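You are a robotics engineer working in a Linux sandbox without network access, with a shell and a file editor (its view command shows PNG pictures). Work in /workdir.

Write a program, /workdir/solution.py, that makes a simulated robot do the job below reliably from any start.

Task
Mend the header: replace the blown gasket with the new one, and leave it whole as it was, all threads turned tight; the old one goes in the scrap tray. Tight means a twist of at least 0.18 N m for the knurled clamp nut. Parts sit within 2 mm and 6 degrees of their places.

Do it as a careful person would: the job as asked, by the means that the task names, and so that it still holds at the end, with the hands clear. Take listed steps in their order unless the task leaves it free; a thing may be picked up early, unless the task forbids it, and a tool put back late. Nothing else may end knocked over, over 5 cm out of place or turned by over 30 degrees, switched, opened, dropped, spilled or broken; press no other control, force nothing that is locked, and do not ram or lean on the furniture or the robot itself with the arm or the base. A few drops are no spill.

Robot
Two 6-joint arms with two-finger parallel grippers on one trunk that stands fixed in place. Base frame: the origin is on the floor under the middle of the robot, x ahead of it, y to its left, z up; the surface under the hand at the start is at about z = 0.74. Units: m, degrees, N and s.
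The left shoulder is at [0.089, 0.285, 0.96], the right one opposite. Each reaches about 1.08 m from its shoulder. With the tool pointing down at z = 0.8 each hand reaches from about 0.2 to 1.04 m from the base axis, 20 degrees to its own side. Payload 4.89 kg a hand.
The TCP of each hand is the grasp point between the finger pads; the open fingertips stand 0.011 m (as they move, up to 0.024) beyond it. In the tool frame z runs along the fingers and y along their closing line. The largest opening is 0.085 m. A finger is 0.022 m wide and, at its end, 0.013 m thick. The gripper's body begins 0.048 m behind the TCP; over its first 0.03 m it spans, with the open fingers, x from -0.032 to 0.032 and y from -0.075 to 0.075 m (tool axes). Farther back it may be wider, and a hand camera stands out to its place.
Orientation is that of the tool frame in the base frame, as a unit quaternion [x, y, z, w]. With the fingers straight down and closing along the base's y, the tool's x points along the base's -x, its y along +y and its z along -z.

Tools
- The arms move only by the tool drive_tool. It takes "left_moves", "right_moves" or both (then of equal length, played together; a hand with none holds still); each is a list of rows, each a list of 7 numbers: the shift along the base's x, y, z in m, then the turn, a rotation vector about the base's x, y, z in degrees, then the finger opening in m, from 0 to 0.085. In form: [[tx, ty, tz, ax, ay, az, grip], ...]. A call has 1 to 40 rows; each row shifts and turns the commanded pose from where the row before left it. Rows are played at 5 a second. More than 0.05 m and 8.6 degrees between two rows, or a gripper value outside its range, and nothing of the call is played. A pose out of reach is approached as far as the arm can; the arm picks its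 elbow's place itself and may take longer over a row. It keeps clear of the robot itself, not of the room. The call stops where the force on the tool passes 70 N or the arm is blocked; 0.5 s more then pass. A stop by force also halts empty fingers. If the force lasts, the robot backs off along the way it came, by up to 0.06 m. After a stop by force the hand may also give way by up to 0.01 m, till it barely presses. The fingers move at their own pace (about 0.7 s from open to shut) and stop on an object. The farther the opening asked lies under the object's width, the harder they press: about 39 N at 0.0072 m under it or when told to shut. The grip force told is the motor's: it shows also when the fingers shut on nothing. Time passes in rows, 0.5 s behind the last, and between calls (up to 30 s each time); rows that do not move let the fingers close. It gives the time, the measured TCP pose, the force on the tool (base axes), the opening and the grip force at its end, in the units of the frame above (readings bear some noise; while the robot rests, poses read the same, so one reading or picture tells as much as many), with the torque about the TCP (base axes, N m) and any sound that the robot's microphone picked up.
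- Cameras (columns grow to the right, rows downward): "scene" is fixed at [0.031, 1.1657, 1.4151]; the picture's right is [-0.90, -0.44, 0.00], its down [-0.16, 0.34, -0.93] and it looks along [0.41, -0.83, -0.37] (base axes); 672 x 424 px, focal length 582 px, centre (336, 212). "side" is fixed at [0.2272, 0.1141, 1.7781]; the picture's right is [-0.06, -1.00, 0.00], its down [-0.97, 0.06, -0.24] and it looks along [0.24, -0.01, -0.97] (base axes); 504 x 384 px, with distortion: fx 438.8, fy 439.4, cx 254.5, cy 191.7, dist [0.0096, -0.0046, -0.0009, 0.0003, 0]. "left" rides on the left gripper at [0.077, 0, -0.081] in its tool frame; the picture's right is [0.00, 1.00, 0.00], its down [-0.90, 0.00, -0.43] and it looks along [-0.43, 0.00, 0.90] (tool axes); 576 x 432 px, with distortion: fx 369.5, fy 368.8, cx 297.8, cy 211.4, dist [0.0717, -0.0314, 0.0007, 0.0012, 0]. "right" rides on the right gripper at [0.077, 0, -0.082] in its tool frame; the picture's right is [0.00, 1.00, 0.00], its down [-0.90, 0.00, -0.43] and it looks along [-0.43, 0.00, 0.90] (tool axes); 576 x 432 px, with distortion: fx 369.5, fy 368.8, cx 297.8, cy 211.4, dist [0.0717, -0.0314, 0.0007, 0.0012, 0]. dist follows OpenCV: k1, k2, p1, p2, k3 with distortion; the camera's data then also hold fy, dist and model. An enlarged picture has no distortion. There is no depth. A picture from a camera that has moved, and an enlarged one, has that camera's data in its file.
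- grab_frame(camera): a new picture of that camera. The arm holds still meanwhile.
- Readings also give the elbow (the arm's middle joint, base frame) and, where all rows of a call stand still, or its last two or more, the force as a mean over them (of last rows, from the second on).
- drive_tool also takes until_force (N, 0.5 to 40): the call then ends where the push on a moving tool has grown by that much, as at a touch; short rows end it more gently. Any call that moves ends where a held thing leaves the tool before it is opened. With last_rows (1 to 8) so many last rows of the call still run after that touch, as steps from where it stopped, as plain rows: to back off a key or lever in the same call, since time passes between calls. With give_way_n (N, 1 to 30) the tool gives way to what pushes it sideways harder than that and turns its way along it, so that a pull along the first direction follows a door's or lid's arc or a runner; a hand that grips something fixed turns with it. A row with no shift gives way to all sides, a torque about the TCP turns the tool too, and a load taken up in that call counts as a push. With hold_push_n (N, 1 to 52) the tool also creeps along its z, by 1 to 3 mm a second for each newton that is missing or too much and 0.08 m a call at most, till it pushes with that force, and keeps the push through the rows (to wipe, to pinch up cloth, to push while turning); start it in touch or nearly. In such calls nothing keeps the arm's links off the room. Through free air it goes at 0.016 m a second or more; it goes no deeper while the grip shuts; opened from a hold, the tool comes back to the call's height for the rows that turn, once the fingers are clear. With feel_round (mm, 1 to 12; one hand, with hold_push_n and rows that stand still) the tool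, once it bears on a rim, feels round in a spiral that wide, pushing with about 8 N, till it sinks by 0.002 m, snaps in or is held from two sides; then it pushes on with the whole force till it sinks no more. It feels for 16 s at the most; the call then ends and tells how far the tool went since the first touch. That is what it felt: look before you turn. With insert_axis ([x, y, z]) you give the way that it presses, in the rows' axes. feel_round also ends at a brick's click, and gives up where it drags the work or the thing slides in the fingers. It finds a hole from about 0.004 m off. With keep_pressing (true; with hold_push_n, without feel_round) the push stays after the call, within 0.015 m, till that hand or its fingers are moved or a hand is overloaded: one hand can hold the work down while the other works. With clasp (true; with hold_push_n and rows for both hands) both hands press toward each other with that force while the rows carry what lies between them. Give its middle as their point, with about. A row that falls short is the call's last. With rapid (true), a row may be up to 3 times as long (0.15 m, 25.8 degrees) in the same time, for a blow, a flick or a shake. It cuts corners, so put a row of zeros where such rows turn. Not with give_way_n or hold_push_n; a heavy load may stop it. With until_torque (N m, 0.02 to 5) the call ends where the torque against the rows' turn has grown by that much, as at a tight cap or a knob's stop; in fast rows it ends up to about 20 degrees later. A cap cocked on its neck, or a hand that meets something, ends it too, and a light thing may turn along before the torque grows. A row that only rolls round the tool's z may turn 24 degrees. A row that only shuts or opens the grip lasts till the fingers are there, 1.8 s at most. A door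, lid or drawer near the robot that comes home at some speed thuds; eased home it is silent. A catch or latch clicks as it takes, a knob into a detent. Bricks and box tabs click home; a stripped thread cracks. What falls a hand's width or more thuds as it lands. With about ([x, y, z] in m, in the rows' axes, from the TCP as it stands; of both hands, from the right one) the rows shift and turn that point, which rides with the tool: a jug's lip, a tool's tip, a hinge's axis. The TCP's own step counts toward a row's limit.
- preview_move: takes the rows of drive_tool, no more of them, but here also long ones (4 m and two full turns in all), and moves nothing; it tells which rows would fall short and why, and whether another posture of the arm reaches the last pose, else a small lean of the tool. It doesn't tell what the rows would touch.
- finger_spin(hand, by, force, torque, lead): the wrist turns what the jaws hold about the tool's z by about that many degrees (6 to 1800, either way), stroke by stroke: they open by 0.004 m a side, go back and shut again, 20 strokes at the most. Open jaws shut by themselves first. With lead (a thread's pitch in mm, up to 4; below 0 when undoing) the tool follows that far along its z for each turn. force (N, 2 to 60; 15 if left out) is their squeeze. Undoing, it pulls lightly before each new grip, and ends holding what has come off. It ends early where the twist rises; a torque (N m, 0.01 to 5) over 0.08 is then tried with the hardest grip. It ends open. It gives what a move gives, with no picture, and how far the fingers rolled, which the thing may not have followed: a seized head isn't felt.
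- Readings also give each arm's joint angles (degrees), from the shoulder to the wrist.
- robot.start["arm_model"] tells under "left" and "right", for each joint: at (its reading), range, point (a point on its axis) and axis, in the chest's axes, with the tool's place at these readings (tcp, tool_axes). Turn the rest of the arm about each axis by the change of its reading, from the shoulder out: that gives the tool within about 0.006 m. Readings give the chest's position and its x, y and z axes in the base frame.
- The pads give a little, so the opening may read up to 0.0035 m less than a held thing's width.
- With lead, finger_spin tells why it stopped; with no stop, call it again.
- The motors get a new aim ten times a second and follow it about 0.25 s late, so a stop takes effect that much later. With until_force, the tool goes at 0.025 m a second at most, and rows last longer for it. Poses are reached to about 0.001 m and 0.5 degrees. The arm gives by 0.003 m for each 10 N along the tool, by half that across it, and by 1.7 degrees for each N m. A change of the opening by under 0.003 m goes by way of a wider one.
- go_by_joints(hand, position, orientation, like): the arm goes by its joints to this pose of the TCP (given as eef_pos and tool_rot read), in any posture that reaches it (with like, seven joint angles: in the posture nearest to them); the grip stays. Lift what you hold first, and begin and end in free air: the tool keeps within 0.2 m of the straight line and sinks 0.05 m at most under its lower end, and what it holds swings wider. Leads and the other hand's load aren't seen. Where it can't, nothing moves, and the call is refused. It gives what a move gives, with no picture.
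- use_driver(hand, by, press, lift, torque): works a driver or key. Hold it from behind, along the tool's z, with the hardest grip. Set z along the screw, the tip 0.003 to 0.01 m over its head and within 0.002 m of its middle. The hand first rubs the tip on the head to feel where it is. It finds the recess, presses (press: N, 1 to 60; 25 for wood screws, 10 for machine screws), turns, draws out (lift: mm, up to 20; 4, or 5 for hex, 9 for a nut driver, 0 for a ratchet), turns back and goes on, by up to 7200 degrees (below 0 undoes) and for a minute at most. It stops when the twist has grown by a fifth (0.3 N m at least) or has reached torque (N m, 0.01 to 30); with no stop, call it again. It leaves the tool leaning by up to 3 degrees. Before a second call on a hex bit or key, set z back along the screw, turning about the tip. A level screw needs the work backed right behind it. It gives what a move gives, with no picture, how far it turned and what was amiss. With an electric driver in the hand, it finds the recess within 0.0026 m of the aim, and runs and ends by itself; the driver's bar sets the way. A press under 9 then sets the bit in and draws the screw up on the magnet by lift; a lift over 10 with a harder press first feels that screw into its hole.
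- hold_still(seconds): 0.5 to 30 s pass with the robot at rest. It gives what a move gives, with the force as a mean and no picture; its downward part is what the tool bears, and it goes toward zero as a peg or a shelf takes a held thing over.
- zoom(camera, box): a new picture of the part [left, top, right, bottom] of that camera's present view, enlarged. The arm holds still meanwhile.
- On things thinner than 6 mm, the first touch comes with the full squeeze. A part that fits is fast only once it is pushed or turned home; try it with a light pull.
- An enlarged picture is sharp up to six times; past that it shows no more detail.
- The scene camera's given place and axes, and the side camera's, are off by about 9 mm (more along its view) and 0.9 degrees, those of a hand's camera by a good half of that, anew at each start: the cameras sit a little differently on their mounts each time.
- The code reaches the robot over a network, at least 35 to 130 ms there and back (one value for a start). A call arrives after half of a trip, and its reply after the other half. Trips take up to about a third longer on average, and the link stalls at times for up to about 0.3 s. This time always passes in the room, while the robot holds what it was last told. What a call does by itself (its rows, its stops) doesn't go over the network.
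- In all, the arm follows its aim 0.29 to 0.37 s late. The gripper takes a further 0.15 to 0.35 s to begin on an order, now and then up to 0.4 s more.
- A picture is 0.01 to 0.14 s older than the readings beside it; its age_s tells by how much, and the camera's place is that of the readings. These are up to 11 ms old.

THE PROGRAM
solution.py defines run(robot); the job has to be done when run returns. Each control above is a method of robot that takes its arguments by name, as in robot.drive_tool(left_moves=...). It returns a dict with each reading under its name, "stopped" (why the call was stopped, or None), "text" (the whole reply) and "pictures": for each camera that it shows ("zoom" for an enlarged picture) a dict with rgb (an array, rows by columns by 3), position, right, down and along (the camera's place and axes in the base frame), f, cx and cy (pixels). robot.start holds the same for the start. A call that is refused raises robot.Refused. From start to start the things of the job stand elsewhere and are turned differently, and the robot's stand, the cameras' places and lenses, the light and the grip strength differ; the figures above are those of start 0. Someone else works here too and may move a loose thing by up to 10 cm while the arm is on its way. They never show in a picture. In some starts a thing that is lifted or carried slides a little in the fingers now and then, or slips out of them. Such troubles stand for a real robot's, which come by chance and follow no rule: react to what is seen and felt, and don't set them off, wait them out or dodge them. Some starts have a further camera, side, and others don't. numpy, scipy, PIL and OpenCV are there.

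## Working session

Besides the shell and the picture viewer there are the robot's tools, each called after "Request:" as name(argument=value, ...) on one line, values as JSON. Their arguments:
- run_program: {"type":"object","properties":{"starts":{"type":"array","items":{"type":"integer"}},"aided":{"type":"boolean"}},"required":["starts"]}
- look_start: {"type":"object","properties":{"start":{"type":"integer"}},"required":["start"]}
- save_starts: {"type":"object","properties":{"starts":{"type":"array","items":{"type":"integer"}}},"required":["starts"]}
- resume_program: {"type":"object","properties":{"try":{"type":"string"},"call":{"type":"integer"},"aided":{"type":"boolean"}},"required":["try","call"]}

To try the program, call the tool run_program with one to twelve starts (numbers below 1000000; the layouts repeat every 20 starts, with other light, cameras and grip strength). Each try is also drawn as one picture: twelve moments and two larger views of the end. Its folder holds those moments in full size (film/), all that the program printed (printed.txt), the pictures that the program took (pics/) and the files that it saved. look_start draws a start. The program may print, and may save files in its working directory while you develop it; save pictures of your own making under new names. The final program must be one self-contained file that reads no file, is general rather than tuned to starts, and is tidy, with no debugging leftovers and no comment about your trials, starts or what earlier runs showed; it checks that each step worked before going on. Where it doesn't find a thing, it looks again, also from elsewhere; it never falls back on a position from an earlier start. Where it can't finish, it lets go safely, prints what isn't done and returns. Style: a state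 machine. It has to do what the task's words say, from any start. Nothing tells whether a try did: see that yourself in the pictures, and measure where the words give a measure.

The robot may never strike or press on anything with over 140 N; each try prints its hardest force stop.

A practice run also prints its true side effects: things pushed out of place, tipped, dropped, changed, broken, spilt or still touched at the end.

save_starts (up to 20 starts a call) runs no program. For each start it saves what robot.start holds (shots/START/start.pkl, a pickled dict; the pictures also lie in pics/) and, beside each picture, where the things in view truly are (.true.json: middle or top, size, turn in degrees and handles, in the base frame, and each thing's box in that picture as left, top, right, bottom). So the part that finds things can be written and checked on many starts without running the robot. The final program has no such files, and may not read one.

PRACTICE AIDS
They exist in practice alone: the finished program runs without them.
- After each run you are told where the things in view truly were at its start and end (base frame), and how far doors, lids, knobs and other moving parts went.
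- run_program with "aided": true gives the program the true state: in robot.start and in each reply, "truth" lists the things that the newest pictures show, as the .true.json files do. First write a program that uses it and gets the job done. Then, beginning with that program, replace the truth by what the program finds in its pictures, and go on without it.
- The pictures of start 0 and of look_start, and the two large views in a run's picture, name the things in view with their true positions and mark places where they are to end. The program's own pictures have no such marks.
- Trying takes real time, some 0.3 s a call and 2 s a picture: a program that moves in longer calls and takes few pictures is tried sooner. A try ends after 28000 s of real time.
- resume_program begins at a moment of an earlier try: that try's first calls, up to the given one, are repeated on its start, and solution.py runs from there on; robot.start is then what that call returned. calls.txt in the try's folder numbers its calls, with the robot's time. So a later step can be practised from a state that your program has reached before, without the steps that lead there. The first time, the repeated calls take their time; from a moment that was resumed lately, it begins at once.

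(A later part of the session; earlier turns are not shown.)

```bash
cd /workdir/dev; cat motion.py bench.py
```

```text
# ---------------------------------------------------------------- the arm

class Trouble(Exception):
    """The job cannot be carried on."""


class Stopped(Trouble):
    """A move through free air did not get there."""


class Slipped(Exception):
    """What the hand held has left it."""


def hand_rotation(yaw, lean=0.0):
    """Fingers down, turned about the vertical and leant about their closing line."""
    return turn("z", yaw) * turn("y", lean) * DOWN


def lean_for(way):
    """The lean at which this direction, given in the tool's axes, points up."""
    return np.degrees(np.arctan2(way[0], -way[2]))


def lean_of(hand):
    return lean_for(hand.R.inv().apply(UP))


def upright(hand):
    """The same pose of the hand without its lean."""
    x, y, _ = hand.R.apply([0, 1, 0])
    return Pose(hand.p, hand_rotation(np.degrees(np.arctan2(-x, y))))


class Chain:
    """Kinematics of one arm, to know beforehand what it reaches."""

    def __init__(self, start, hand):
        model = start["arm_model"][hand]
        axes, origin = np.array(start["chest axes"], float), np.array(start["chest position"])
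        self.used = [i for i, (low, high) in enumerate(model["range"]) if high > low]
        self.at = np.radians(model["at"])[self.used]
        self.range = np.array(model["range"])[self.used]
        self.point = origin + np.array(model["point"])[self.used] @ axes
        self.axis = np.array(model["axis"])[self.used] @ axes
        self.tcp = origin + np.array(model["tcp"]) @ axes
        self.frame = (np.array(model["tool_axes"]) @ axes).T

    def forward(self, q):
        """The tool's place and axes, and the joints' places and axes."""
        R, t, points, axes = np.eye(3), np.zeros(3), [], []
        turns = Rot.from_rotvec(self.axis * (q - self.at)[:, None]).as_matrix()
        for point, axis, joint in zip(self.point, self.axis, turns):
            points.append(R @ point + t)
            axes.append(R @ axis)
            t, R = t + R @ (point - joint @ point), R @ joint
        p = R @ self.tcp + t
        return p, R @ self.frame, np.array(points), np.array(axes)

    def solve(self, pose, margin=8.0):
        """Joint angles for a pose, or None if it is not reached with some margin and the wrist high enough."""
        q = self.at.copy()
        for _ in range(30):
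            at, frame, points, axes = self.forward(q)
            miss = np.r_[pose.p - at, Rot.from_matrix(pose.R.as_matrix() @ frame.T).as_rotvec()]
            if np.abs(miss).max() < 1e-3:
                q = np.degrees(q)
                q[-1] = (q[-1] + 180) % 360 - 180
                inside = (q > self.range[:, 0] + margin) & (q < self.range[:, 1] - margin)
                return q if inside.all() and points[:-1, 2].min() > BENCH_Z + 0.135 else None
            J = np.hstack([np.cross(axes, at - points), axes]).T
            step = np.linalg.solve(J.T @ J + 1e-4 * np.eye(len(q)), J.T @ miss)
            q += step * min(1, 0.3 / max(np.abs(step[:-1]).max(), 1e-9))
        return None

    def heading(self, q):
        """The hand's turn about the vertical, not wrapped round."""
        return q[0] * self.axis[0, 2] + q[-1] * self.axis[-1, 2]


class Arm:
    """One arm: keeps track of the commanded pose (aim) and moves to absolute ones."""

    def __init__(self, robot, hand):
        self.robot, self.hand = robot, hand
        self.chain = Chain(robot.start, hand)
        self.reply = robot.start
        self.grip = min(0.085, self.read("opening"))
        self.aim = self.pose
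        self.loaded = False

    def read(self, name):
        return self.reply[f"{self.hand}_{name}"]

    @property
    def pose(self):
        return Pose(self.read("eef_pos"), Rot.from_quat(self.read("tool_rot")))

    @property
    def joints(self):
        return np.array(self.read("joint angles"))[self.chain.used]

    @property
    def holding(self):
        return self.read("grasp_force") > 8 and self.read("opening") > self.grip + 0.003

    def reaches(self, pose):
        return self.chain.solve(pose) is not None

    def drive(self, rows, **options):
        """Plays rows; returns why they were stopped, or None."""
        rows = np.array(rows, float)
        self.grip = rows[-1, 6]
        for first in range(0, len(rows), 40):
            part, start = rows[first:first + 40], self.aim
            self.reply = self.robot.drive_tool(**{f"{self.hand}_moves": part.tolist()}, **options)
            stopped, way, R = self.reply["stopped"], part[:, :3].sum(0), start.R
            for row in part:
                R = Rot.from_rotvec(row[3:6], degrees=True) * R
            self.aim = Pose(start.p + way, R)
            if not stopped and ("short by" in self.reply["text"] or np.linalg.norm(self.aim.p - self.pose.p) > 0.012):
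                stopped = "fell short"
            if stopped and "row's line" in stopped and way.any() and np.abs(part[:, 3:6]).sum() < 0.5:
                self.aim = Pose(start.p + way * np.dot(self.pose.p - start.p, way) / np.dot(way, way), start.R)
            elif stopped:
                self.aim = self.pose
            if self.loaded and not self.holding:
                raise Slipped
            if stopped:
                return stopped
        return None

    def still(self, grip=None):
        return [[0, 0, 0, 0, 0, 0, self.grip if grip is None else grip]]

    def move(self, goal, step=0.04, rest=0, **options):
        """A straight move; the wrist turns the way that stays within its range."""
        way, yaw, tilt = goal.p - self.aim.p, 0.0, (self.aim.R.inv() * goal.R).as_rotvec()
        if np.linalg.norm(tilt) > 0.1:
            q = self.chain.solve(goal, 0)
            if q is None:
                return "out of reach"
            yaw = self.chain.heading(q) - self.chain.heading(self.joints)
            tilt = (self.aim.R.inv() * turn("z", -yaw) * goal.R).as_rotvec()
        n = int(np.ceil(max(1, np.linalg.norm(way) / step, (abs(yaw) + np.degrees(np.linalg.norm(tilt))) / 8)))
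        turned = [turn("z", yaw * i / n) * self.aim.R * Rot.from_rotvec(tilt * i / n) for i in range(n + 1)]
        rows = [[*way / n, *(b * a.inv()).as_rotvec(degrees=True), self.grip] for a, b in zip(turned, turned[1:])]
        return self.drive(rows + self.still() * rest, **options)

    def go(self, goal, step=0.04, rest=0):
        """A move through free air."""
        stopped = self.move(goal, step, rest)
        if stopped:
            raise Stopped(f"a move was stopped ({stopped})")
        if rest > 1:
            self.aim = Pose(self.pose.p, self.aim.R)

    def feel(self, z, force, step=0.002):
        """Goes up or down to a height; true if it met something on the way."""
        return bool(self.move(self.aim.raised(z - self.pose.p[2]), step, until_force=force))

    def wipe(self, way, force):
        """Moves level while it keeps pressing on what it touches."""
        n = int(np.linalg.norm(way) / 0.002)
        self.drive([[*way / n, 0, 0, 0, self.grip]] * n, hold_push_n=force)
        self.aim = self.pose

    def settle(self, point, level=False):
        """Takes out what the joints' friction leaves of a move; if level, sideways only."""
        for _ in range(3):
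            miss = (point - self.pose.p) * [1, 1, not level]
            if np.linalg.norm(miss) < 0.0006:
                break
            self.drive([[*0.7 * miss, 0, 0, 0, self.grip]])

    def roll(self, degrees, lead=0.0, grip=None, pace=23.5):
        """Rows that turn the hand about the vertical, following a thread of this lead."""
        n = int(np.ceil(max(1, abs(degrees) / pace)))
        return [[0, 0, lead * degrees / 360 / n, 0, 0, degrees / n, self.grip if grip is None else grip]] * n

    def wrist_room(self, sense):
        """Degrees that the wrist can still turn about the vertical in this sense."""
        way = sense * self.chain.axis[-1, 2]
        return abs(self.chain.range[-1][int(way > 0)]) - 8 - way * self.joints[-1]

    def open(self, opening):
        self.loaded = False
        self.drive(self.still(opening))

    def shut(self, opening):
        """Shuts the fingers; true if they hold something."""
        self.drive(self.still(opening))
        return self.holding

    def tighten(self, torque):
        """Turns the nut between the fingers on; true if its twist rose to the torque."""
        self.reply = self.robot.finger_spin(hand=self.hand, by=200, lead=PITCH / MM, torque=torque)
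        self.aim, self.grip = self.pose, min(0.085, self.read("opening"))
        return "torque asked" in (self.reply["stopped"] or "")


# ---------------------------------------------------------------- the bench

def clearance(points, things):
    """How far each point is from the nearest of these things (shape and pose), up to 3 cm."""
    room = np.full(points.shape[:-1], 0.03)
    for shape, pose in things:
        near = np.linalg.norm(points - pose.p, axis=-1) < shape.size + 0.03
        room[near] = np.minimum(room[near], shape.distance(pose.inv().apply(points[near])))
    return room


class Bench:
    """A map of the bare wood round the header; all else, but for the gap to the robot, counts as rising steeply from its rim."""

    CELL, HALF = 0.005, 90

    def __init__(self, centre, views, standing):
        self.centre, self.corner = centre, centre - np.array([1, 1, 0]) * self.CELL * self.HALF
        steps = np.arange(2 * self.HALF + 1) * self.CELL
        self.grid = np.stack(np.meshgrid(steps, steps, [0], indexing="ij"), -1)[:, :, 0] + self.corner
        bare, other = np.zeros((2, len(steps), len(steps)), bool)
        for view in views:
            seen, wood = view.behind(standing).shows(self.grid), view.colour("wood", self.grid) > 0.2
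            bare |= seen & wood
            other |= seen & ~wood
        under = clearance(self.grid, standing) < 0.012
        patches, _ = ndimage.label(ndimage.binary_opening(ndimage.binary_closing(bare & ~other | under), iterations=2))
        wood = patches == patches[self.HALF, self.HALF]
        free = wood.copy()
        free[:np.argmax(wood.sum(1) > wood.sum(1).max() / 2) + 1] = True
        self.from_rim = ndimage.distance_transform_edt(ndimage.binary_fill_holes(wood)) * self.CELL
        self.beyond = (ndimage.distance_transform_edt(~free) - ndimage.distance_transform_edt(free)) * self.CELL
        self.blocked = []

    def cells(self, points):
        return tuple(np.moveaxis(np.clip(np.round((points - self.corner) / self.CELL).astype(int), 0, 2 * self.HALF), -1, 0)[:2])

    def inland(self, points):
        """How far points are inside the rim of the bare wood."""
        return self.from_rim[self.cells(points)]

    def room(self, points, standing):
        """How far a set of points keeps from everything but the bare wood."""
        beyond, height = self.beyond[self.cells(points)], points[..., 2] - self.corner[2]
        rim = np.maximum(-beyond, (height - 0.015 - 1.5 * beyond) / 1.8)
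        return np.minimum(rim, clearance(points, standing + self.blocked)).min(-1)

    def spots(self, thing, hand, yaws, standing):
        """Poses on the bench at which the points of a thing and of the hand have room, the best first."""
        places = self.grid[::2, ::2].reshape(-1, 3)
        places = places[(self.inland(places) > 0.03) & (self.room(places[:, None], standing) > 0.015)]
        remote = 0.03 * np.linalg.norm(places - self.centre, axis=1) - 0.25 * np.minimum(self.inland(places), 0.09)
        found = []
        for rank, yaw in enumerate(yaws):
            points = places[:, None] + turn("z", yaw).apply(np.vstack([thing, hand]))
            room = np.minimum(self.room(points, standing), self.inland(points[:, :len(thing)]).min(1))
            cost = remote - np.minimum(room, 0.02) + 0.002 * rank / len(yaws)
            found += [(cost[i], i, yaw) for i in np.flatnonzero(room > 0.006)]
        return (Pose(places[i], turn("z", yaw)) for _, i, yaw in sorted(found))
```

```bash
cd /workdir/dev; sed -n 1,390p job.py
```

```text
# ---------------------------------------------------------------- the job

TRAVEL = 0.15
TIGHT = 0.3
LEANS = (0, 10, -10, 15, -15, 20, -20, 25, -25)
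LEAN_RANGE, TIPPING = (-25, 60), 68
CRAMPED = 1000
FINGER_ROOM = Shape([Prism(rounded_box(11, 34, 2), 0, 20)], [ring(rounded_box(11, 34, 2), 20)])

# A pose of the hand, how dear it is, and what a part gripped so is fit for: "work", to "turn" it up, or only to "shift" it.
Grip = namedtuple("Grip", "cost hand use", defaults=["work"])


def righting_lean(held):
    """The lean of the hand that brings a part held so nearest to upright."""
    return np.clip((lean_for(held.R.apply(UP)) + 90) % 360 - 90, *LEAN_RANGE)


class Part:
    """A loose thing: its place on the header, where it was last seen, and where it is to wait."""

    def __init__(self, name, kind, place=None, pose=None):
        self.name, self.kind, self.shape = name, kind, kind.shape
        self.place, self.pose, self.spot = place, pose, None

    def alike(self, pose):
        """The poses that look the same as this one."""
        return [pose * Pose(R=turn("z", angle)) for angle in range(0, 360, max(30, self.shape.period))]

    def on_studs(self, pose=None):
        if not self.place:
            return False
        off = self.place.inv() * (pose or self.pose)
        half = self.shape.period / 2
        return (np.hypot(*off.p[:2]) < 0.003 and (half < 1 or abs((off.yaw + half) % (2 * half) - half) < 5)
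                and -0.003 < off.p[2] < STUD_TOP - self.kind.seat and off.tilt < 25)

    def as_expected(self, pose):
        return self.on_studs(pose) or self.pose.apart(pose) < 0.006 and abs(self.pose.tilt - pose.tilt) < 10

    def gap(self):
        """How high over its place on the header it is."""
        return self.pose.p[2] - self.place.p[2]


class Job:
    """A state machine: each state is a method that returns the next one."""

    def __init__(self, robot):
        self.robot, self.arm = robot, Arm(robot, "left")
        self.mount = self.arm.pose.inv() * camera_pose(robot.start["pictures"]["left"])
        self.wood, self.header, self.bench = WOOD, None, None
        self.views, self.parts, self.steps, self.bad_grips = [], [], [], []
        self.old = self.tray = self.rest = None
        self.part = self.goal = self.held = self.use = None
        self.tries = self.stops = 0

    def run(self):
        state = self.find_header
        try:
            while state:
                try:
                    state = state()
                except Slipped:
                    state = self.recover
                except Stopped:
                    self.stops += 1
                    if self.stops > 3 or not self.part:
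                        raise
                    state = self.back_off
        except (Trouble, self.robot.Refused) as trouble:
            self.give_up(trouble)

    def count_try(self, failure, limit=24):
        self.tries += 1
        if self.tries > limit:
            raise Trouble(failure)

    @property
    def level(self):
        """The height of the bench."""
        return self.header.p[2]

    def standing(self, without=None):
        """The shapes and poses of what is known to stand on the bench."""
        things = [(BASE, self.header)] + [(REST, self.rest)] * bool(self.rest)
        return things + [(part.shape, self.arm.pose * self.held if self.held and part is self.part else part.pose)
                         for part in self.parts if part is not without and part.pose]

    def fixed(self, without):
        """The same but for the gasket's rest, whose place is only guessed."""
        return [thing for thing in self.standing(without) if thing[0] is not REST]

    # ---- looking

    def look(self):
        picture = self.robot.grab_frame(camera=self.arm.hand)["pictures"][self.arm.hand]
        return View(picture, self.arm.pose, self.arm.read("opening"), self.mount, self.wood)

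    def look_at(self, point, distance, yaw=0, lean=0):
        """A picture with the fingers pointing at a place; leant outward if the arm needs that."""
        axis = unit(np.cross(point - self.arm.chain.point[0], UP))
        for outward in range(0, 50, 5):
            R = Rot.from_rotvec(axis * outward, degrees=True) * hand_rotation(yaw, lean)
            pose = Pose(point - R.apply([0, 0, distance]), R)
            if self.arm.reaches(pose):
                self.arm.move(pose, rest=2)
                break
        return self.look()

    def overviews(self):
        """Pictures from high up of the bench round the header, one after the other."""
        for dx, dy, lean in ((-0.17, -0.02, 20), (-0.17, -0.22, 20), (-0.13, -0.12, 5),
                             (-0.17, 0.15, 20), (-0.02, -0.1, 20), (-0.02, 0.08, 20), (-0.3, -0.1, 20)):
            yield self.look_at(self.header.p + [dx, dy, 0], 0.33, lean=lean)

    def onto_bench(self, view, part, pose):
        """The pose that looks the same from the camera, but has the part touch the bench."""
        sight = pose.apply(part.shape.middle) - view.eye
        return Pose(pose.p + sight * (self.level - part.shape.bottom(pose)) / sight[2], pose.R)

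    def credible(self, view, part, seen):
        """Whether a sighting is clear, has the part's colour, and is of a place where the part can be."""
        core = seen.pose.apply(part.shape.core)
        buried = not part.on_studs(seen.pose) and clearance(core, self.fixed(part)).min() < -0.003
        astray = self.bench and not self.bench.inland(core).any()
        return seen.support > 0.45 and view.painted(part.shape, seen.pose) > 0.5 and not buried and not astray

    def confirm(self, view, part, guess, freedom=(4, 4, 3, 2, 2, 12)):
        """A sighting of the part, if the picture shows it near this pose."""
        view = view.behind(self.fixed(part))
        seen = fit([view], part.shape, guess, freedom)
        if seen.support < 0.3:
            return None
        if part.on_studs(seen.pose):
            centred = Pose([*part.place.p[:2], seen.pose.p[2]], seen.pose.R)
            seen = fit([view], part.shape, centred, np.minimum(freedom, (0.3, 0.3, 4, 2, 2, 4)))
        elif part.shape.bottom(seen.pose) < self.level + 0.003:
            seen = fit([view], part.shape, self.onto_bench(view, part, seen.pose), (2, 2, 0, 0, 0, 2), FINE)
        return seen if self.credible(view, part, seen) else None

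    def guesses(self, view, part):
        """Poses worth trying for a part, the likelier kinds first: where it was, on the studs, lying on the bench."""
        if part.pose:
            yield [part.pose]
        if self.bench and part.place:
            yield [part.place.raised(height) for height in np.arange(0, STUD_TOP - part.kind.seat, 0.006)]
        if part.kind is NUT:
            places = chain(*(self.likely(view, part, lie) for lie in NUT.lies if lie[0] % 180 == 0))
            yield (way for pose in places if view.painted(part.shape, pose) > 0.4 for way in self.all_ways(view, part, pose))
        else:
            yield chain(*(self.likely(view, part, lie) for lie in part.kind.lies))

    def likely(self, view, part, lie):
        """The likeliest poses in the whole picture of the part lying in one way."""
        axis, height = view.axes[:, 2], view.eye[2] - self.level
        lying = Pose(view.eye - axis * height / axis[2], turn("xy", lie[:2]))
        return sweep(view, part.shape, lying.raised(self.level + lie[2] - part.shape.bottom(lying)), 0.9 * height, 4)

    def all_ways(self, view, part, pose):
        """Each way in which a small round part can lie at this place in the picture."""
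        for roll, pitch, _ in part.kind.lies:
            for yaw in range(0, 360, 30 if roll % 180 else 360):
                R = turn("xyz", (roll, pitch, yaw)) * pose.R.inv()
                yield self.onto_bench(view, part, pose.turned(R, pose.apply(part.shape.middle)))

    def askew(self, view, part):
        """Poses that fit the picture's patches of the part's colour, in any orientation and on top of other things too."""
        (colour, paint), = part.shape.paint
        others, found = self.standing(part), []
        pixels = np.linalg.norm(paint - paint.mean(0), axis=1).max() * view.lens[0, 0] / (view.eye[2] - self.level)
        lines = [view.eye + np.outer(self.level + np.arange(0.012, 0.1, 0.02) - view.eye[2], sight / sight[2])
                 for sight in view.patches(colour, pixels)]
        lines = [line[(self.bench.inland(line) > 0) & ~hidden(line, view.eye, others)] for line in lines]
        for line in islice((line for line in lines if len(line)), 3):
            for point in line[(line[:, 2] < self.level + 0.04) | (clearance(line, others) < 0.025)]:
                found += tumble(view, part.shape, point, 8)
        poses = []
        for _, pose in sorted(found, key=lambda pair: -pair[0])[:24]:
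            if pose.tilt > 90 and not part.kind.handles:
                pose = pose.turned(Rot.from_rotvec(pose.R.apply([np.pi, 0, 0])), pose.apply(part.shape.middle))
            pose, support = fit([view], part.shape, pose, (5, 5, 10, 10, 10, 10), (4, 3, 3, 2, 2, 1.3))
            if support > 0.45 and not any(pose.apart(other) < 0.004 and pose.angle(other) < 8 for other in poses):
                poses.append(pose)
        return poses

    def triangulate(self, views, part, poses):
        """The best sighting in two pictures, starting from poses that fit the first one."""
        views, found = [view.behind(self.fixed(part)) for view in views], []
        for pose in poses:
            sight = unit(pose.p - views[0].eye)
            found += [fit(views, part.shape, Pose(pose.p + sight * way, pose.R), (5, 5, 5, 8, 8, 8), (4, 3, 2))
                      for way in (-0.012, 0, 0.012)]
        found = [fit(views, part.shape, seen.pose, (4, 4, 4, 8, 8, 8)) for seen in sorted(found, key=lambda seen: -seen.support)[:6]]
        return best_of(seen for seen in found if all(self.credible(view, part, seen) for view in views))

    def spot(self, view, part):
        """The best sighting of the part in a picture, if there is one."""
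        best = None
        for guesses in self.guesses(view, part):
            seen = best_of(self.confirm(view, part, guess) for guess in guesses)
            if seen and (not best or seen.support > best.support + 0.05):
                best = seen
            if best and best.support > 0.7:
                break
        return best

    def spot_askew(self, view, part):
        """A sighting of a part that lies anyhow, made sure of by a second look from well aside."""
        poses = self.askew(view, part)
        if not poses:
            return None
        middle, choices = poses[0].apply(part.shape.middle), []
        for yaw in range(0, 360, 30):
            hand = self.aloft(Pose(middle, hand_rotation(yaw)))
            alike = unit((hand * self.mount).p - middle) @ unit(view.eye - middle)
            choices.append(Grip(40 * self.unseen(poses[0], hand) + 300 * max(0, alike - 0.87), hand))
        self.travel(self.best_hand(choices).hand)
        return self.triangulate([view, self.look()], part, poses)

    def search(self, part, *views):
        """Finds a part in these pictures, or else from higher up."""
        for pictures in chain([views], ([view] for view in self.overviews())):
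            seen = best_of(self.spot(view, part) for view in pictures)
            if seen and len(pictures) > 1 and part.kind is not TRAY:
                seen = fit(pictures, part.shape, seen.pose, (8, 8, 8, 0.5, 0.5, 4), (6, 5, 4, 3, 2, *FINE))
            if part is self.part and not (seen and (seen.support > 0.65 or part.as_expected(seen.pose))):
                seen = self.spot_askew(pictures[0], part) or seen
            if seen:
                part.pose = min(part.alike(seen.pose), key=(part.pose or self.header).angle)
                if part.kind is NEW_GASKET and abs(part.pose.p[2] - self.level - REST_TOP) < 0.005 and part.pose.tilt < 4:
                    self.rest = Pose([*part.pose.p[:2], self.level], turn("z", part.pose.yaw))
                return
        raise Trouble(f"the {part.name} is nowhere to be seen")

    def see_hold(self):
        """Measures how the part lies in the fingers now; it may have slid, or swung about their closing line."""
        hand, view, shape = self.arm.pose, self.look(), self.part.shape
        for swing in (0, 20, -20, 40, -40, 60, -60):
            pose, support = track(view, shape, hand * self.held.turned(turn("y", swing), UP * PAD), (6, 1, 6, 4, 6, 4), hand.R)
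            clear = support > (0.6 if swing else 0.5)
            if clear:
                self.held = hand.inv() * pose
                break
        self.part.pose = hand * self.held
        return clear

    # ---- choosing poses

    def aloft(self, hand):
        """This pose of the hand at a height at which it and its load clear what stands on the bench."""
        below = max(0.025, -self.part.shape.bottom(Pose(R=hand.R) * self.held) if self.held else 0)
        top = max(shape.top(pose) for shape, pose in self.standing(self.part if self.held else None))
        return hand.raised(max(self.level + TRAVEL, top + 0.012 + below) - hand.p[2])

    def unseen(self, pose, hand):
        """The share of the part in this pose that other things hide from the camera."""
        return hidden(pose.apply(self.part.shape.points[::5]), (hand * self.mount).p, self.standing(self.part)).mean()

    def best_hand(self, choices, opening=None):
        """Of some poses of the hand: the cheapest that is in reach, has room round it, is upright and needs the least turn."""
        opening = self.part.kind.wide if opening is None else opening
        standing, solid, tips, body = self.standing(self.part), gripper(opening), finger_points(opening), hand_points(opening)
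        in_the_way = standing if self.held or not opening else self.standing()
        corners, best = np.vstack([pose.apply(shape.points) for shape, pose in in_the_way]), None
        for cost, hand, use in sorted(choices, key=lambda grip: grip.cost):
            if best and cost >= best.cost:
                break
            q = self.arm.chain.solve(self.aloft(hand))
            if q is None or not self.arm.reaches(hand):
                continue
            cost += 0.2 * (180 - hand.tilt) + 0.01 * abs(q[-1] - self.arm.joints[-1])
            for points, wanted, weight in ((tips, 8, 0.2), (body, 20, 0.07)):
                cost += weight * max(0, wanted - self.bench.room(hand.apply(points), standing) / MM) ** 2
            cost += CRAMPED * any(min(clearance(at.apply(tips), in_the_way).min(), clearance(corners, [(solid, at)]).min()) < 0
                                  for at in map(hand.raised, (0, 0.015, 0.03)))
            if not best or cost < best.cost:
                best = Grip(cost, hand, use)
        if not best:
            raise Trouble(f"the hand cannot reach where it must for the {self.part.name}")
        return best

    def grip_at(self, point, yaw, lean):
        """The hand's pose that has the ends of its pads at a point, or as near as the bench allows."""
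        R = hand_rotation(yaw, lean)
        hand = Pose(point - R.apply([0, 0, PAD]), R)
        return hand.raised(max(0, self.level + 0.0014 - hand.apply(finger_points(self.part.kind.wide))[:, 2].min()))

    def working_grips(self, pose):
        """The grips from above by which a part that is about upright goes onto the header."""
        kind = self.part.kind
        edgewise = not kind.handles and not self.part.on_studs(pose) and abs(pose.R.apply([0, 1, 0])[2]) > 0.14
        for lean in LEANS:
            for angle in range(0, 360, 30 if kind is NUT else 180):
                point = pose.apply(UP * (kind.hold - PAD)) + UP * 0.008 * abs(np.sin(np.radians(lean)))
                hand = self.grip_at(point, pose.yaw + angle, lean)
                yield Grip(0.3 * (180 - (hand.inv() * pose).tilt) + CRAMPED * edgewise, hand)

    def other_grips(self, pose):
        """The grips by which a fallen part can be turned up, and dearer ones that only serve to shift it."""
        for same, (point, axis), lean in product(self.part.alike(pose), self.part.kind.handles, (-25, -18, -11, 0, 15)):
            x, y, z = same.R.as_matrix()[:, axis]
            for yaw in np.degrees(np.arctan2(x, -y)) + np.array([0, 180]) if abs(z) < 0.45 else ():
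                hand = self.grip_at(same.apply(np.multiply(point, MM)), yaw, lean)
                held = hand.inv() * same
                turned = Pose(R=hand_rotation(0, righting_lean(held))) * held
                if turned.tilt < 30 or righting_lean(held) - lean > TIPPING and turned.R.apply([0, 1, 0])[2] > 0.9:
                    yield Grip(30 + 0.4 * turned.tilt, hand, "turn")
                else:
                    yield Grip(50 + 0.4 * same.tilt, hand, "shift")

    def best_grip(self):
        """The best pose of the hand for gripping the part; one that hides it or has failed before comes last."""
        part, choices = self.part, []
        if part.pose.tilt < 25 or not part.kind.handles:
            choices += self.working_grips(part.pose)
        if not part.on_studs():
            choices += self.other_grips(part.pose)
        if part.shape.bottom(part.pose) > self.level + 0.002:
            choices += [Grip(cost + 4, hand.raised(0.004), use) for cost, hand, use in choices]
        return self.best_hand(Grip(cost + 15 * self.unseen(part.pose, hand) + 8 * self.failures(hand), hand, use)
                              for cost, hand, use in choices)

    def failures(self, hand):
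        return sum(bad.apart(hand) < 0.006 and bad.angle(hand) < 20 for bad in self.bad_grips)

    def hand_for(self, pose):
        """The best pose of the hand that puts the held part so; turned end for end only if need be."""
        return self.best_hand(Grip(8 * (i > 0 and self.part.kind is not NUT), same * self.held.inv())
                              for i, same in enumerate(self.part.alike(pose))).hand

    def make_room(self, part, lying, hands, yaws=(0, 45, -45, 90, -90, 135, -135, 180), keep=True):
        """How to shift and turn a part and some poses of the hand, given round the header's foot, to where all have room.

        The spots kept for other parts are left free if that can be done.
        """
        things = self.standing(part if self.held else None) + [(HEADER, self.header)]
        kept = [(shape, other.spot) for other in self.parts if keep and other.spot and other is not part
                for shape in (other.shape, FINGER_ROOM)]
        whole = np.vstack([finger_points(part.kind.wide), hand_points(part.kind.wide)])
        thing, hand = lying.apply(part.shape.points[::2]), np.vstack([hand.apply(whole) for hand in hands])
        for spot in self.bench.spots(thing - self.header.p, hand - self.header.p, yaws, things + kept):
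            shift = spot * Pose(-self.header.p)
            if np.hypot(*spot.p[:2]) > 0.27 and all(self.arm.reaches((shift * hand).raised(z)) for hand in hands for z in (0, TRAVEL)):
                return shift
        if kept:
            return self.make_room(part, lying, hands, yaws, False)
        raise Trouble(f"there is no room on the bench for the {part.name}")

    # ---- moving

    def rise(self):
        if self.arm.aim.p[2] < self.aloft(self.arm.aim).p[2] - 0.003:
            self.arm.go(self.aloft(self.arm.aim), 0.02, rest=1)

    def travel(self, hand):
        """Goes, high enough, to straight above a pose of the hand."""
        self.rise()
        self.arm.go(self.aloft(hand), 0.03, rest=2)

    def come_down(self, hand, free):
        """Comes down to a pose from above, feeling its way for the last stretch; true if it got about there."""
        if self.arm.aim.p[2] > hand.p[2] + free:
            self.arm.go(hand.raised(free), 0.02)
        self.arm.feel(hand.p[2], 6, 0.004)
        return self.arm.pose.p[2] < hand.p[2] + 0.0055

    def set_down(self, hand):
        """Lowers the held part till it touches; true if that was not long before this pose of the hand."""
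        self.arm.go(hand.raised(0.05), 0.02)
        if not self.arm.feel(hand.p[2] + 0.006, 5, 0.004):
            self.arm.feel(hand.p[2] - 0.005, 4, 0.0015)
        return self.arm.pose.p[2] < hand.p[2] + 0.004

    def slide_to(self, z):
        """Takes the held part straight up or down, easing it where it binds; true if it got there."""
        for _ in range(4):
            if not self.arm.feel(z, 12, 0.005):
                return True
            back = np.sign(self.arm.aim.p[2] - z) * 0.002
            self.arm.drive([[*way, self.arm.grip] for way in ([0, 0, back, 0, 0, 0], [0, 0, 0, 0.7, 0.7, 0],
                                                             [0, 0, 0, -1.4, -1.4, 0], [0, 0, 0, 0.7, 0.7, 0])])
        return False

    def take_hold(self, use="work"):
        if not self.arm.shut(self.part.kind.tight):
            self.arm.open(self.part.kind.wide)
            return False
```

```bash
cd /workdir/dev; sed -n 391,760p job.py
```

```text
        self.arm.loaded, self.use = True, use
        held = self.arm.pose.inv() * self.part.pose
        axis = held.R.apply(UP)
        self.held = held.turned(Rot.align_vectors(axis * [1, 0, 1], axis)[0], UP * PAD)  # the pads set it square
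        return True

    def let_go(self):
        """Opens the fingers and takes the hand up; one that leans far is drawn back first, and set upright."""
        self.part.pose, self.held = self.arm.pose * self.held, None
        self.arm.open(self.part.kind.wide)
        if self.arm.aim.tilt < 145:
            self.arm.go(self.arm.aim * Pose([0, 0, -0.04]), 0.01)
            self.rise()
            self.arm.go(upright(self.arm.aim))
        self.rise()

    # ---- states: getting to know the bench

    def find_header(self):
        other = Arm(self.robot, "right")
        other.move(Pose([0.45, -0.5, 1.1], other.aim.R))
        self.arm.reply = other.reply
        for x, y in ((0.45, 0.1), (0.65, 0.1), (0.3, 0.1), (0.5, 0.4), (0.5, -0.15)):
            view = self.look_at(np.array([x, y, BENCH_Z]), 0.41)
            for guess in sweep(view, HEADER, Pose([x + 0.12, y, BENCH_Z]), 0.45, 3):
                pose, support = fit([view], HEADER, guess, (10, 10, 8, 0, 0, 8), (5, 4, 3, 2, 1.5))
                if support > 0.5 and view.painted(HEADER, pose) > 0.5:
                    self.header = Pose([*pose.p[:2], BENCH_Z], pose.R)
                    return self.measure_header
        raise Trouble("the header is nowhere to be seen")

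    def measure_header(self):
        """Looks at the header from all round: that tells how the camera sits, and then where the studs are."""
        self.views = list(islice(self.overviews(), 3))
        stands = ((0.17, 0, 0), (0.11, 0, -25), (0.12, 0, 18), (0.11, -60, 0), (0.1, 45, 0), (0.12, 90, -25), (0.1, 90, 0))
        close = [self.look_at(self.header.p + UP * 0.06, *stand) for stand in stands]
        self.views += close
        self.mount, agreeing = calibrate(self.views, self.mount)
        tints = close[0].tint.reshape(-1, 2)
        self.wood = np.median(tints[np.linalg.norm(tints - WOOD, axis=1) < 0.15], axis=0)
        for view in self.views:
            view.wood = self.wood
        guess = best_of(fit(close, HEADER, pose, (6, 6, 6, 0, 0, 5), (5, 4, 3))
                        for pose in sweep(close[0], HEADER, self.header, 0.04, 1) + [self.header])
        self.header, support = fit(close, HEADER, guess.pose, (5, 5, 5, 0, 0, 5))
        if agreeing > 300 and support > 0.5:
            return self.survey_bench
        self.count_try("the header cannot be measured", 3)
        return self.find_header

    def survey_bench(self):
        """Finds the new gasket and the tray, and keeps room for the parts that come off."""
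        def seated(name, kind, x=0):
            place = self.header * Pose([x * MM, 0, kind.seat])
            return Part(name, kind, place, place)

        nuts = [seated(name, NUT, x) for name, x in zip(("first nut", "second nut"), STUDS[::-1])]
        yoke, casting, self.old = seated("yoke", YOKE), seated("casting", CASTING), seated("old gasket", OLD_GASKET)
        new, self.tray = Part("new gasket", NEW_GASKET, self.old.place), Part("scrap tray", TRAY)
        self.parts = [*nuts, yoke, casting, self.old, new, self.tray]
        self.steps = ([(part, "the bench") for part in (*nuts, yoke, casting)] + [(self.old, "the tray")]
                      + [(part, "the header") for part in (new, casting, yoke, *nuts, nuts[0])])
        for part in (new, self.tray):
            self.search(part, *self.views[:3])
        self.bench = Bench(self.header.p, self.views, self.standing())
        for part in (casting, yoke, *nuts):
            part.spot = self.make_room(part, self.header, [self.header * Pose(UP * part.kind.hold, DOWN)]) * self.header
        return self.begin_step

    # ---- states: taking one part to its goal

    def begin_step(self):
        if not self.steps:
            return self.finish
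        (self.part, self.goal), self.tries, self.bad_grips = self.steps[0], 0, []
        return self.find

    def end_step(self):
        self.part.spot = self.part.pose if self.goal == "the bench" else None
        self.steps.pop(0)
        return self.begin_step

    def find(self):
        """Looks at the part from right above it, and decides what it needs."""
        part, expected = self.part, self.part.pose
        self.count_try(f"the {part.name} does not get to {self.goal}")
        self.arm.grip = part.kind.wide
        self.travel(self.best_grip().hand)
        self.search(part, self.look())
        if part.pose.apart(expected) > 0.015 or self.arm.pose.p[2] > self.level + 2 * TRAVEL:
            return self.find
        if part.kind is NUT and part.on_studs():
            return self.unscrew if self.goal == "the bench" else self.screw_down
        return self.end_step if self.arrived() else self.grasp

    def arrived(self):
        part = self.part
        if self.goal == "the header":
            return part.on_studs() and part.gap() < 0.002 and part.pose.tilt < 4
        if self.goal == "the tray":
            return (np.abs((self.tray.pose.inv() * part.pose).apply(part.shape.points)) < [0.07, 0.05, 0.022]).all()
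        return part.pose.apart(part.spot) < 0.02 and part.pose.p[2] < self.level + 0.003 and part.pose.tilt < 8

    def grasp(self):
        part, (cost, hand, use) = self.part, self.best_grip()
        if not part.on_studs() and (cost > CRAMPED or len(self.bad_grips) > 3):
            return self.drag
        if np.linalg.norm((hand.p - self.arm.aim.p)[:2]) > 0.01 or hand.angle(self.arm.aim) > 8:
            self.travel(hand)
        self.bad_grips.append(hand)
        if not self.come_down(hand, 0.04):
            return self.find
        self.arm.settle(hand.p, level=True)
        seen = self.confirm(self.look(), part, part.pose, (3, 3, 1, 1, 1, 3))
        if not seen or seen.pose.apart(part.pose) > 0.005:
            return self.find
        if not part.on_studs():
            self.arm.settle(hand.p + seen.pose.p - part.pose.p, level=True)
        part.pose = seen.pose
        if not self.take_hold(use):
            return self.find
        self.bad_grips.pop()
        return self.lift

    def drag(self):
        """Slides a part that the fingers cannot get round toward the open bench, with their shut tips pressed on it."""
        part, arm = self.part, self.arm
        points, standing, choices = part.pose.apply(part.shape.points), self.standing(part), []
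        ways = [turn("z", angle).apply([0.045, 0, 0]) for angle in range(0, 360, 20)]
        way = max(ways, key=lambda way: sum(min(self.bench.room(moved, standing), self.bench.inland(moved).min())
                                            for moved in (points + way * k for k in (0.25, 0.5, 0.75, 1))))
        for place, yaw, lean in product(part.pose.apply([part.shape.middle, *part.shape.core[::3]]), range(0, 360, 45), (0, 15, -15)):
            near, R = points[np.linalg.norm((points - place)[:, :2], axis=1) < 0.024], hand_rotation(yaw, lean)
            hand = Pose([*place[:2], near[:, 2].max()] - R.apply([0, 0, fingertip(0)]), R)
            choices.append(Grip(400 * np.linalg.norm(place - points.mean(0)) + 8 * self.failures(hand), hand))
        hand = self.best_hand(choices, 0).hand
        self.bad_grips = [hand]
        arm.open(0)
        self.travel(hand)
        self.come_down(hand.raised(-0.02), 0.04)
        if arm.pose.p[2] > hand.p[2] - 0.018:
            arm.wipe(way, 6)
            part.pose = Pose(part.pose.p + way, part.pose.R)
        self.rise()
        return self.find

    def lift(self):
        part, start = self.part, self.arm.aim
        if part.kind is CASTING and part.on_studs() and self.old.on_studs():
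            self.shed_gasket()
        if not self.slide_to(self.aloft(start).p[2]):
            self.arm.feel(start.p[2], 8)
            self.let_go()
            return self.find
        return self.carry

    def carry(self):
        """Looks at how the part is held, and sends it on its way."""
        self.arm.drive(self.arm.still())
        self.see_hold()
        if self.use != "work" or self.held.tilt < 148:
            return self.set_right
        return {"the header": self.put_on, "the bench": self.lay_down, "the tray": self.scrap}[self.goal]

    def shed_gasket(self):
        """The old gasket may cling to the casting; rubbing its holes along the studs strips it off."""
        start, across, grip = self.arm.aim, self.header.R.apply([0, 0.004, 0]), self.arm.grip
        seat = self.header.apply(ring(lozenge(17, 8), 31, 1)[:, :3])
        for rub in ([*across, 0, 0, 0], [*-across, 0, 0, 0], [0, 0, 0, 0, 0, 4], [0, 0, 0, 0, 0, -4]) * 4:
            self.slide_to(start.p[2] + 0.046)
            self.arm.drive(self.arm.still())
            view, casting = self.look(), self.arm.pose * self.held
            bare = seat[view.behind([(BASE, self.header), (CASTING.shape, casting), (OLD_GASKET.shape, casting.raised(-0.003))]).shows(seat)]
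            if len(bare) < 3 or view.colour("rust", bare).mean() > view.colour("steel", bare).mean():
                return
            self.slide_to(start.p[2] + 0.008)
            self.arm.drive([[*rub, grip]] + [[0, 0, 0.004, 0, 0, 0, grip]] * 5 + [[*np.negative(rub), grip]])
        raise Trouble("the old gasket does not come off the casting")

    def set_right(self):
        """Sets a fallen part down in the open: turned toward upright or, if only held to be shifted, where that can follow."""
        part, lean, hand = self.part, lean_of(self.arm.aim), None
        self.count_try(f"the {part.name} cannot be set upright")
        best = lean if self.use == "shift" else righting_lean(self.held)
        for end in [best] + [end for end in (best - 8, best - 16) if end - lean >= TIPPING]:
            trial = Pose(R=hand_rotation(0, end))
            points = np.vstack([(trial * self.held).apply(part.shape.points), trial.apply(finger_points(self.arm.read("opening")))])
            trial.p = self.header.p - [*points[:, :2].mean(0), points[:, 2].min()]
            lying = trial * self.held
            hands = [trial] + [grip.hand for grip in sorted(self.other_grips(lying), key=lambda grip: grip.cost)[:self.use == "shift"]]
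            with suppress(Trouble):
                hand = self.make_room(part, lying, hands, range(0, 360, 15), False) * trial
                break
        if not hand:
            raise Trouble(f"there is no room on the bench to turn the {part.name} up")
        self.travel(upright(hand))
        self.travel(hand)
        self.set_down(hand)
        self.let_go()
        return self.find

    def lay_down(self):
        part = self.part
        self.count_try(f"the {part.name} cannot be laid down")
        lying = Pose(self.header.p, turn("z", part.pose.yaw))
        part.spot = self.make_room(part, lying, [lying * self.held.inv()]) * lying
        if self.lay_at(part.spot):
            return self.find
        self.bench.blocked.append((FINGER_ROOM, part.spot))
        return self.lay_down

    def scrap(self):
        self.count_try(f"the {self.part.name} does not go into the tray")
        expected = self.tray.pose
        self.travel(self.hand_for(expected))
        self.search(self.tray, self.look())
        floor = Pose([*self.tray.pose.p[:2], self.level + TRAY_FLOOR], turn("z", self.tray.pose.yaw))
        return self.find if self.tray.pose.apart(expected) < 0.015 and self.lay_at(floor) else self.scrap

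    def lay_at(self, goal):
        """Lays the held part down and lets go of it; false if something is in the way."""
        part = self.part
        self.travel(self.hand_for(goal))
        self.see_hold()
        hand = self.hand_for(goal)
        hand = hand.raised(max(0, goal.p[2] - hand.apply(finger_points(self.arm.read("opening")))[:, 2].min()))
        if not self.set_down(hand) and not (self.see_hold() and part.shape.bottom(part.pose) < goal.p[2] + 0.003):
            return False
        self.let_go()
        part.pose = part.pose.raised(goal.p[2] - part.pose.p[2])
        return True

    def put_on(self):
        """Threads the held part over the studs and takes it down to its place; failing that, has it gripped afresh."""
        part, tips = self.part, self.level + STUD_TOP
        for aside in ((0, 0), (0, 0), (1, 0), (-1, 0), (0, 1), (0, -1)):
            over = Pose([*part.place.p[:2] + np.multiply(aside, MM), tips + 0.005], part.place.R)
            if self.thread_on(over):
                break
        else:
            return self.lay_down
        seated = self.arm.pose.p[2] - part.gap()
        for force in (4,) if part.kind is NUT else (6, 6, 6):
            self.arm.feel(seated - 0.002, force, 0.003)
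            if self.arm.pose.p[2] < seated + 0.002:
                break
        self.let_go()
        if part.kind is not NUT:
            part.pose = min(part.alike(part.place), key=part.pose.angle)
        return self.find

    def thread_on(self, over):
        """Brings the held part to this pose over the studs and lowers it; true if they have entered its holes."""
        if self.part.pose.apart(over) > 0.02:
            self.travel(self.hand_for(over))
        for _ in range(3):
            before = self.held
            self.see_hold()
            hand = self.hand_for(over)
            if hand.apart(self.arm.pose) < 0.001 and before.apart(self.held) < 0.001:
                break
            self.arm.go(hand, 0.01)
            self.arm.settle(hand.p)
        for force in (6, 6, 8):
            if not self.arm.feel(hand.p[2] - 0.011, force):
                break
        if self.see_hold() and self.part.pose.p[2] < over.p[2] - 0.0085 and self.part.pose.tilt < 8:
            return True
        self.arm.go(hand.raised(0.005), 0.005)
        return False

    def over_nut(self, sense):
        """Brings the open hand round a nut on its stud, the wrist wound back for a stroke in this sense."""
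        part = self.part
        hand = upright(Pose([*part.place.p[:2], part.pose.p[2] + NUT.hold + 0.001], self.arm.aim.R))
        self.travel(hand)
        self.arm.drive(self.arm.roll(-sense * self.arm.wrist_room(-sense)))
        if not self.come_down(Pose(hand.p, self.arm.aim.R), 0.02):
            return False
        self.arm.settle(hand.p)
        return True

    def regrip(self, degrees):
        """Rows that let go of the nut, turn back and grip it again."""
        return self.arm.still(NUT.wide) + self.arm.roll(degrees, grip=NUT.wide) + self.arm.still(NUT.tight)

    def unscrew(self):
        """Turns the nut up its stud stroke by stroke, till a light pull lifts it."""
        part, arm = self.part, self.arm
        if not self.over_nut(1) or not arm.shut(NUT.tight):
            arm.open(NUT.wide)
            return self.find
        stroke, risen = arm.wrist_room(1), part.gap()
        while risen < STUD_TOP - NUT.seat - 0.004:
            arm.drive(arm.roll(stroke, PITCH))
            risen += PITCH * stroke / 360
            z = arm.aim.p[2]
            if risen > 0.006 and arm.holding:
                if not arm.feel(arm.pose.p[2] + 0.004, 5, 0.001):
                    part.pose = part.place.raised(risen + 0.004)
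                    return self.lift if self.take_hold() else self.find
                arm.go(arm.aim.raised(z - arm.aim.p[2]))
            arm.drive(self.regrip(-stroke))
        arm.open(NUT.wide)
        return self.find

    def screw_down(self):
        """Runs the nut down its stud and, once it is seen to sit on the yoke, turns it tight."""
        part, arm = self.part, self.arm
        if not self.over_nut(-1):
            return self.find
        stroke, left = arm.wrist_room(-1), part.gap()
        if left > 0.0008 and arm.shut(NUT.tight):
            arm.go(arm.aim.raised(-0.001))
            while not arm.drive(arm.roll(-stroke, PITCH, pace=23.5 if left > 0.0015 else 14), until_torque=0.15):
                left -= PITCH * stroke / 360
                if left < -0.002:
                    break
                arm.drive(self.regrip(stroke))
            arm.open(NUT.wide)
            arm.drive(arm.roll(max(0, arm.wrist_room(1) - 150)) + arm.still())
        seen = self.confirm(self.look(), part, part.place.raised(max(0, left)), (0.3, 0.3, 4, 0.3, 0.3, 0))
        part.pose = seen.pose if seen else part.pose
        if not seen or part.gap() > 0.0015:
            return self.find
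        arm.settle(part.place.p + UP * (NUT.hold + 0.001))
        part.pose = part.place
        return self.end_step if arm.tighten(TIGHT) else self.find

    def recover(self):
        """The part has left the fingers: it is looked for where it fell."""
        self.let_go()
        self.arm.drive(self.arm.still())
        self.search(self.part, self.look())
        return self.find

    def back_off(self):
        """A move was stopped: the hand goes up and begins that part's move anew."""
        self.arm.move(self.arm.aim.raised(0.03), 0.01)
        return self.carry if self.held else self.find

    def finish(self):
        """Takes the hand away and checks the whole."""
        self.arm.open(NUT.wide)
        self.rise()
        view = self.look_at(self.header.p + UP * 0.06, 0.17, lean=-15)
        pose, support = fit([view], HEADER, self.header, (2, 2, 2, 0, 0, 2))
        whole = support > 0.5 and pose.apart(self.header) < 0.002 and view.painted(HEADER, pose) > 0.5
        print("The header is mended." if whole else "All steps are done, but the header does not look as it did.")
        return None

    def give_up(self, trouble):
        """Sets down what the hand holds, takes the hand away and tells what is left."""
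        self.arm.loaded = False
        with suppress(Trouble, self.robot.Refused):
            if self.held:
                self.arm.feel(self.level + 0.02, 5, 0.004)
                self.let_go()
            elif self.bench:
                self.arm.open(max(self.arm.grip, NUT.wide))
                self.rise()
        left = ", ".join(f"{part.name} to {goal}" for part, goal in dict.fromkeys(self.steps)) or "the whole job"
        print(f"Stopped: {trouble}. Not done: {left}.")


def run(robot):
    Job(robot).run()
```

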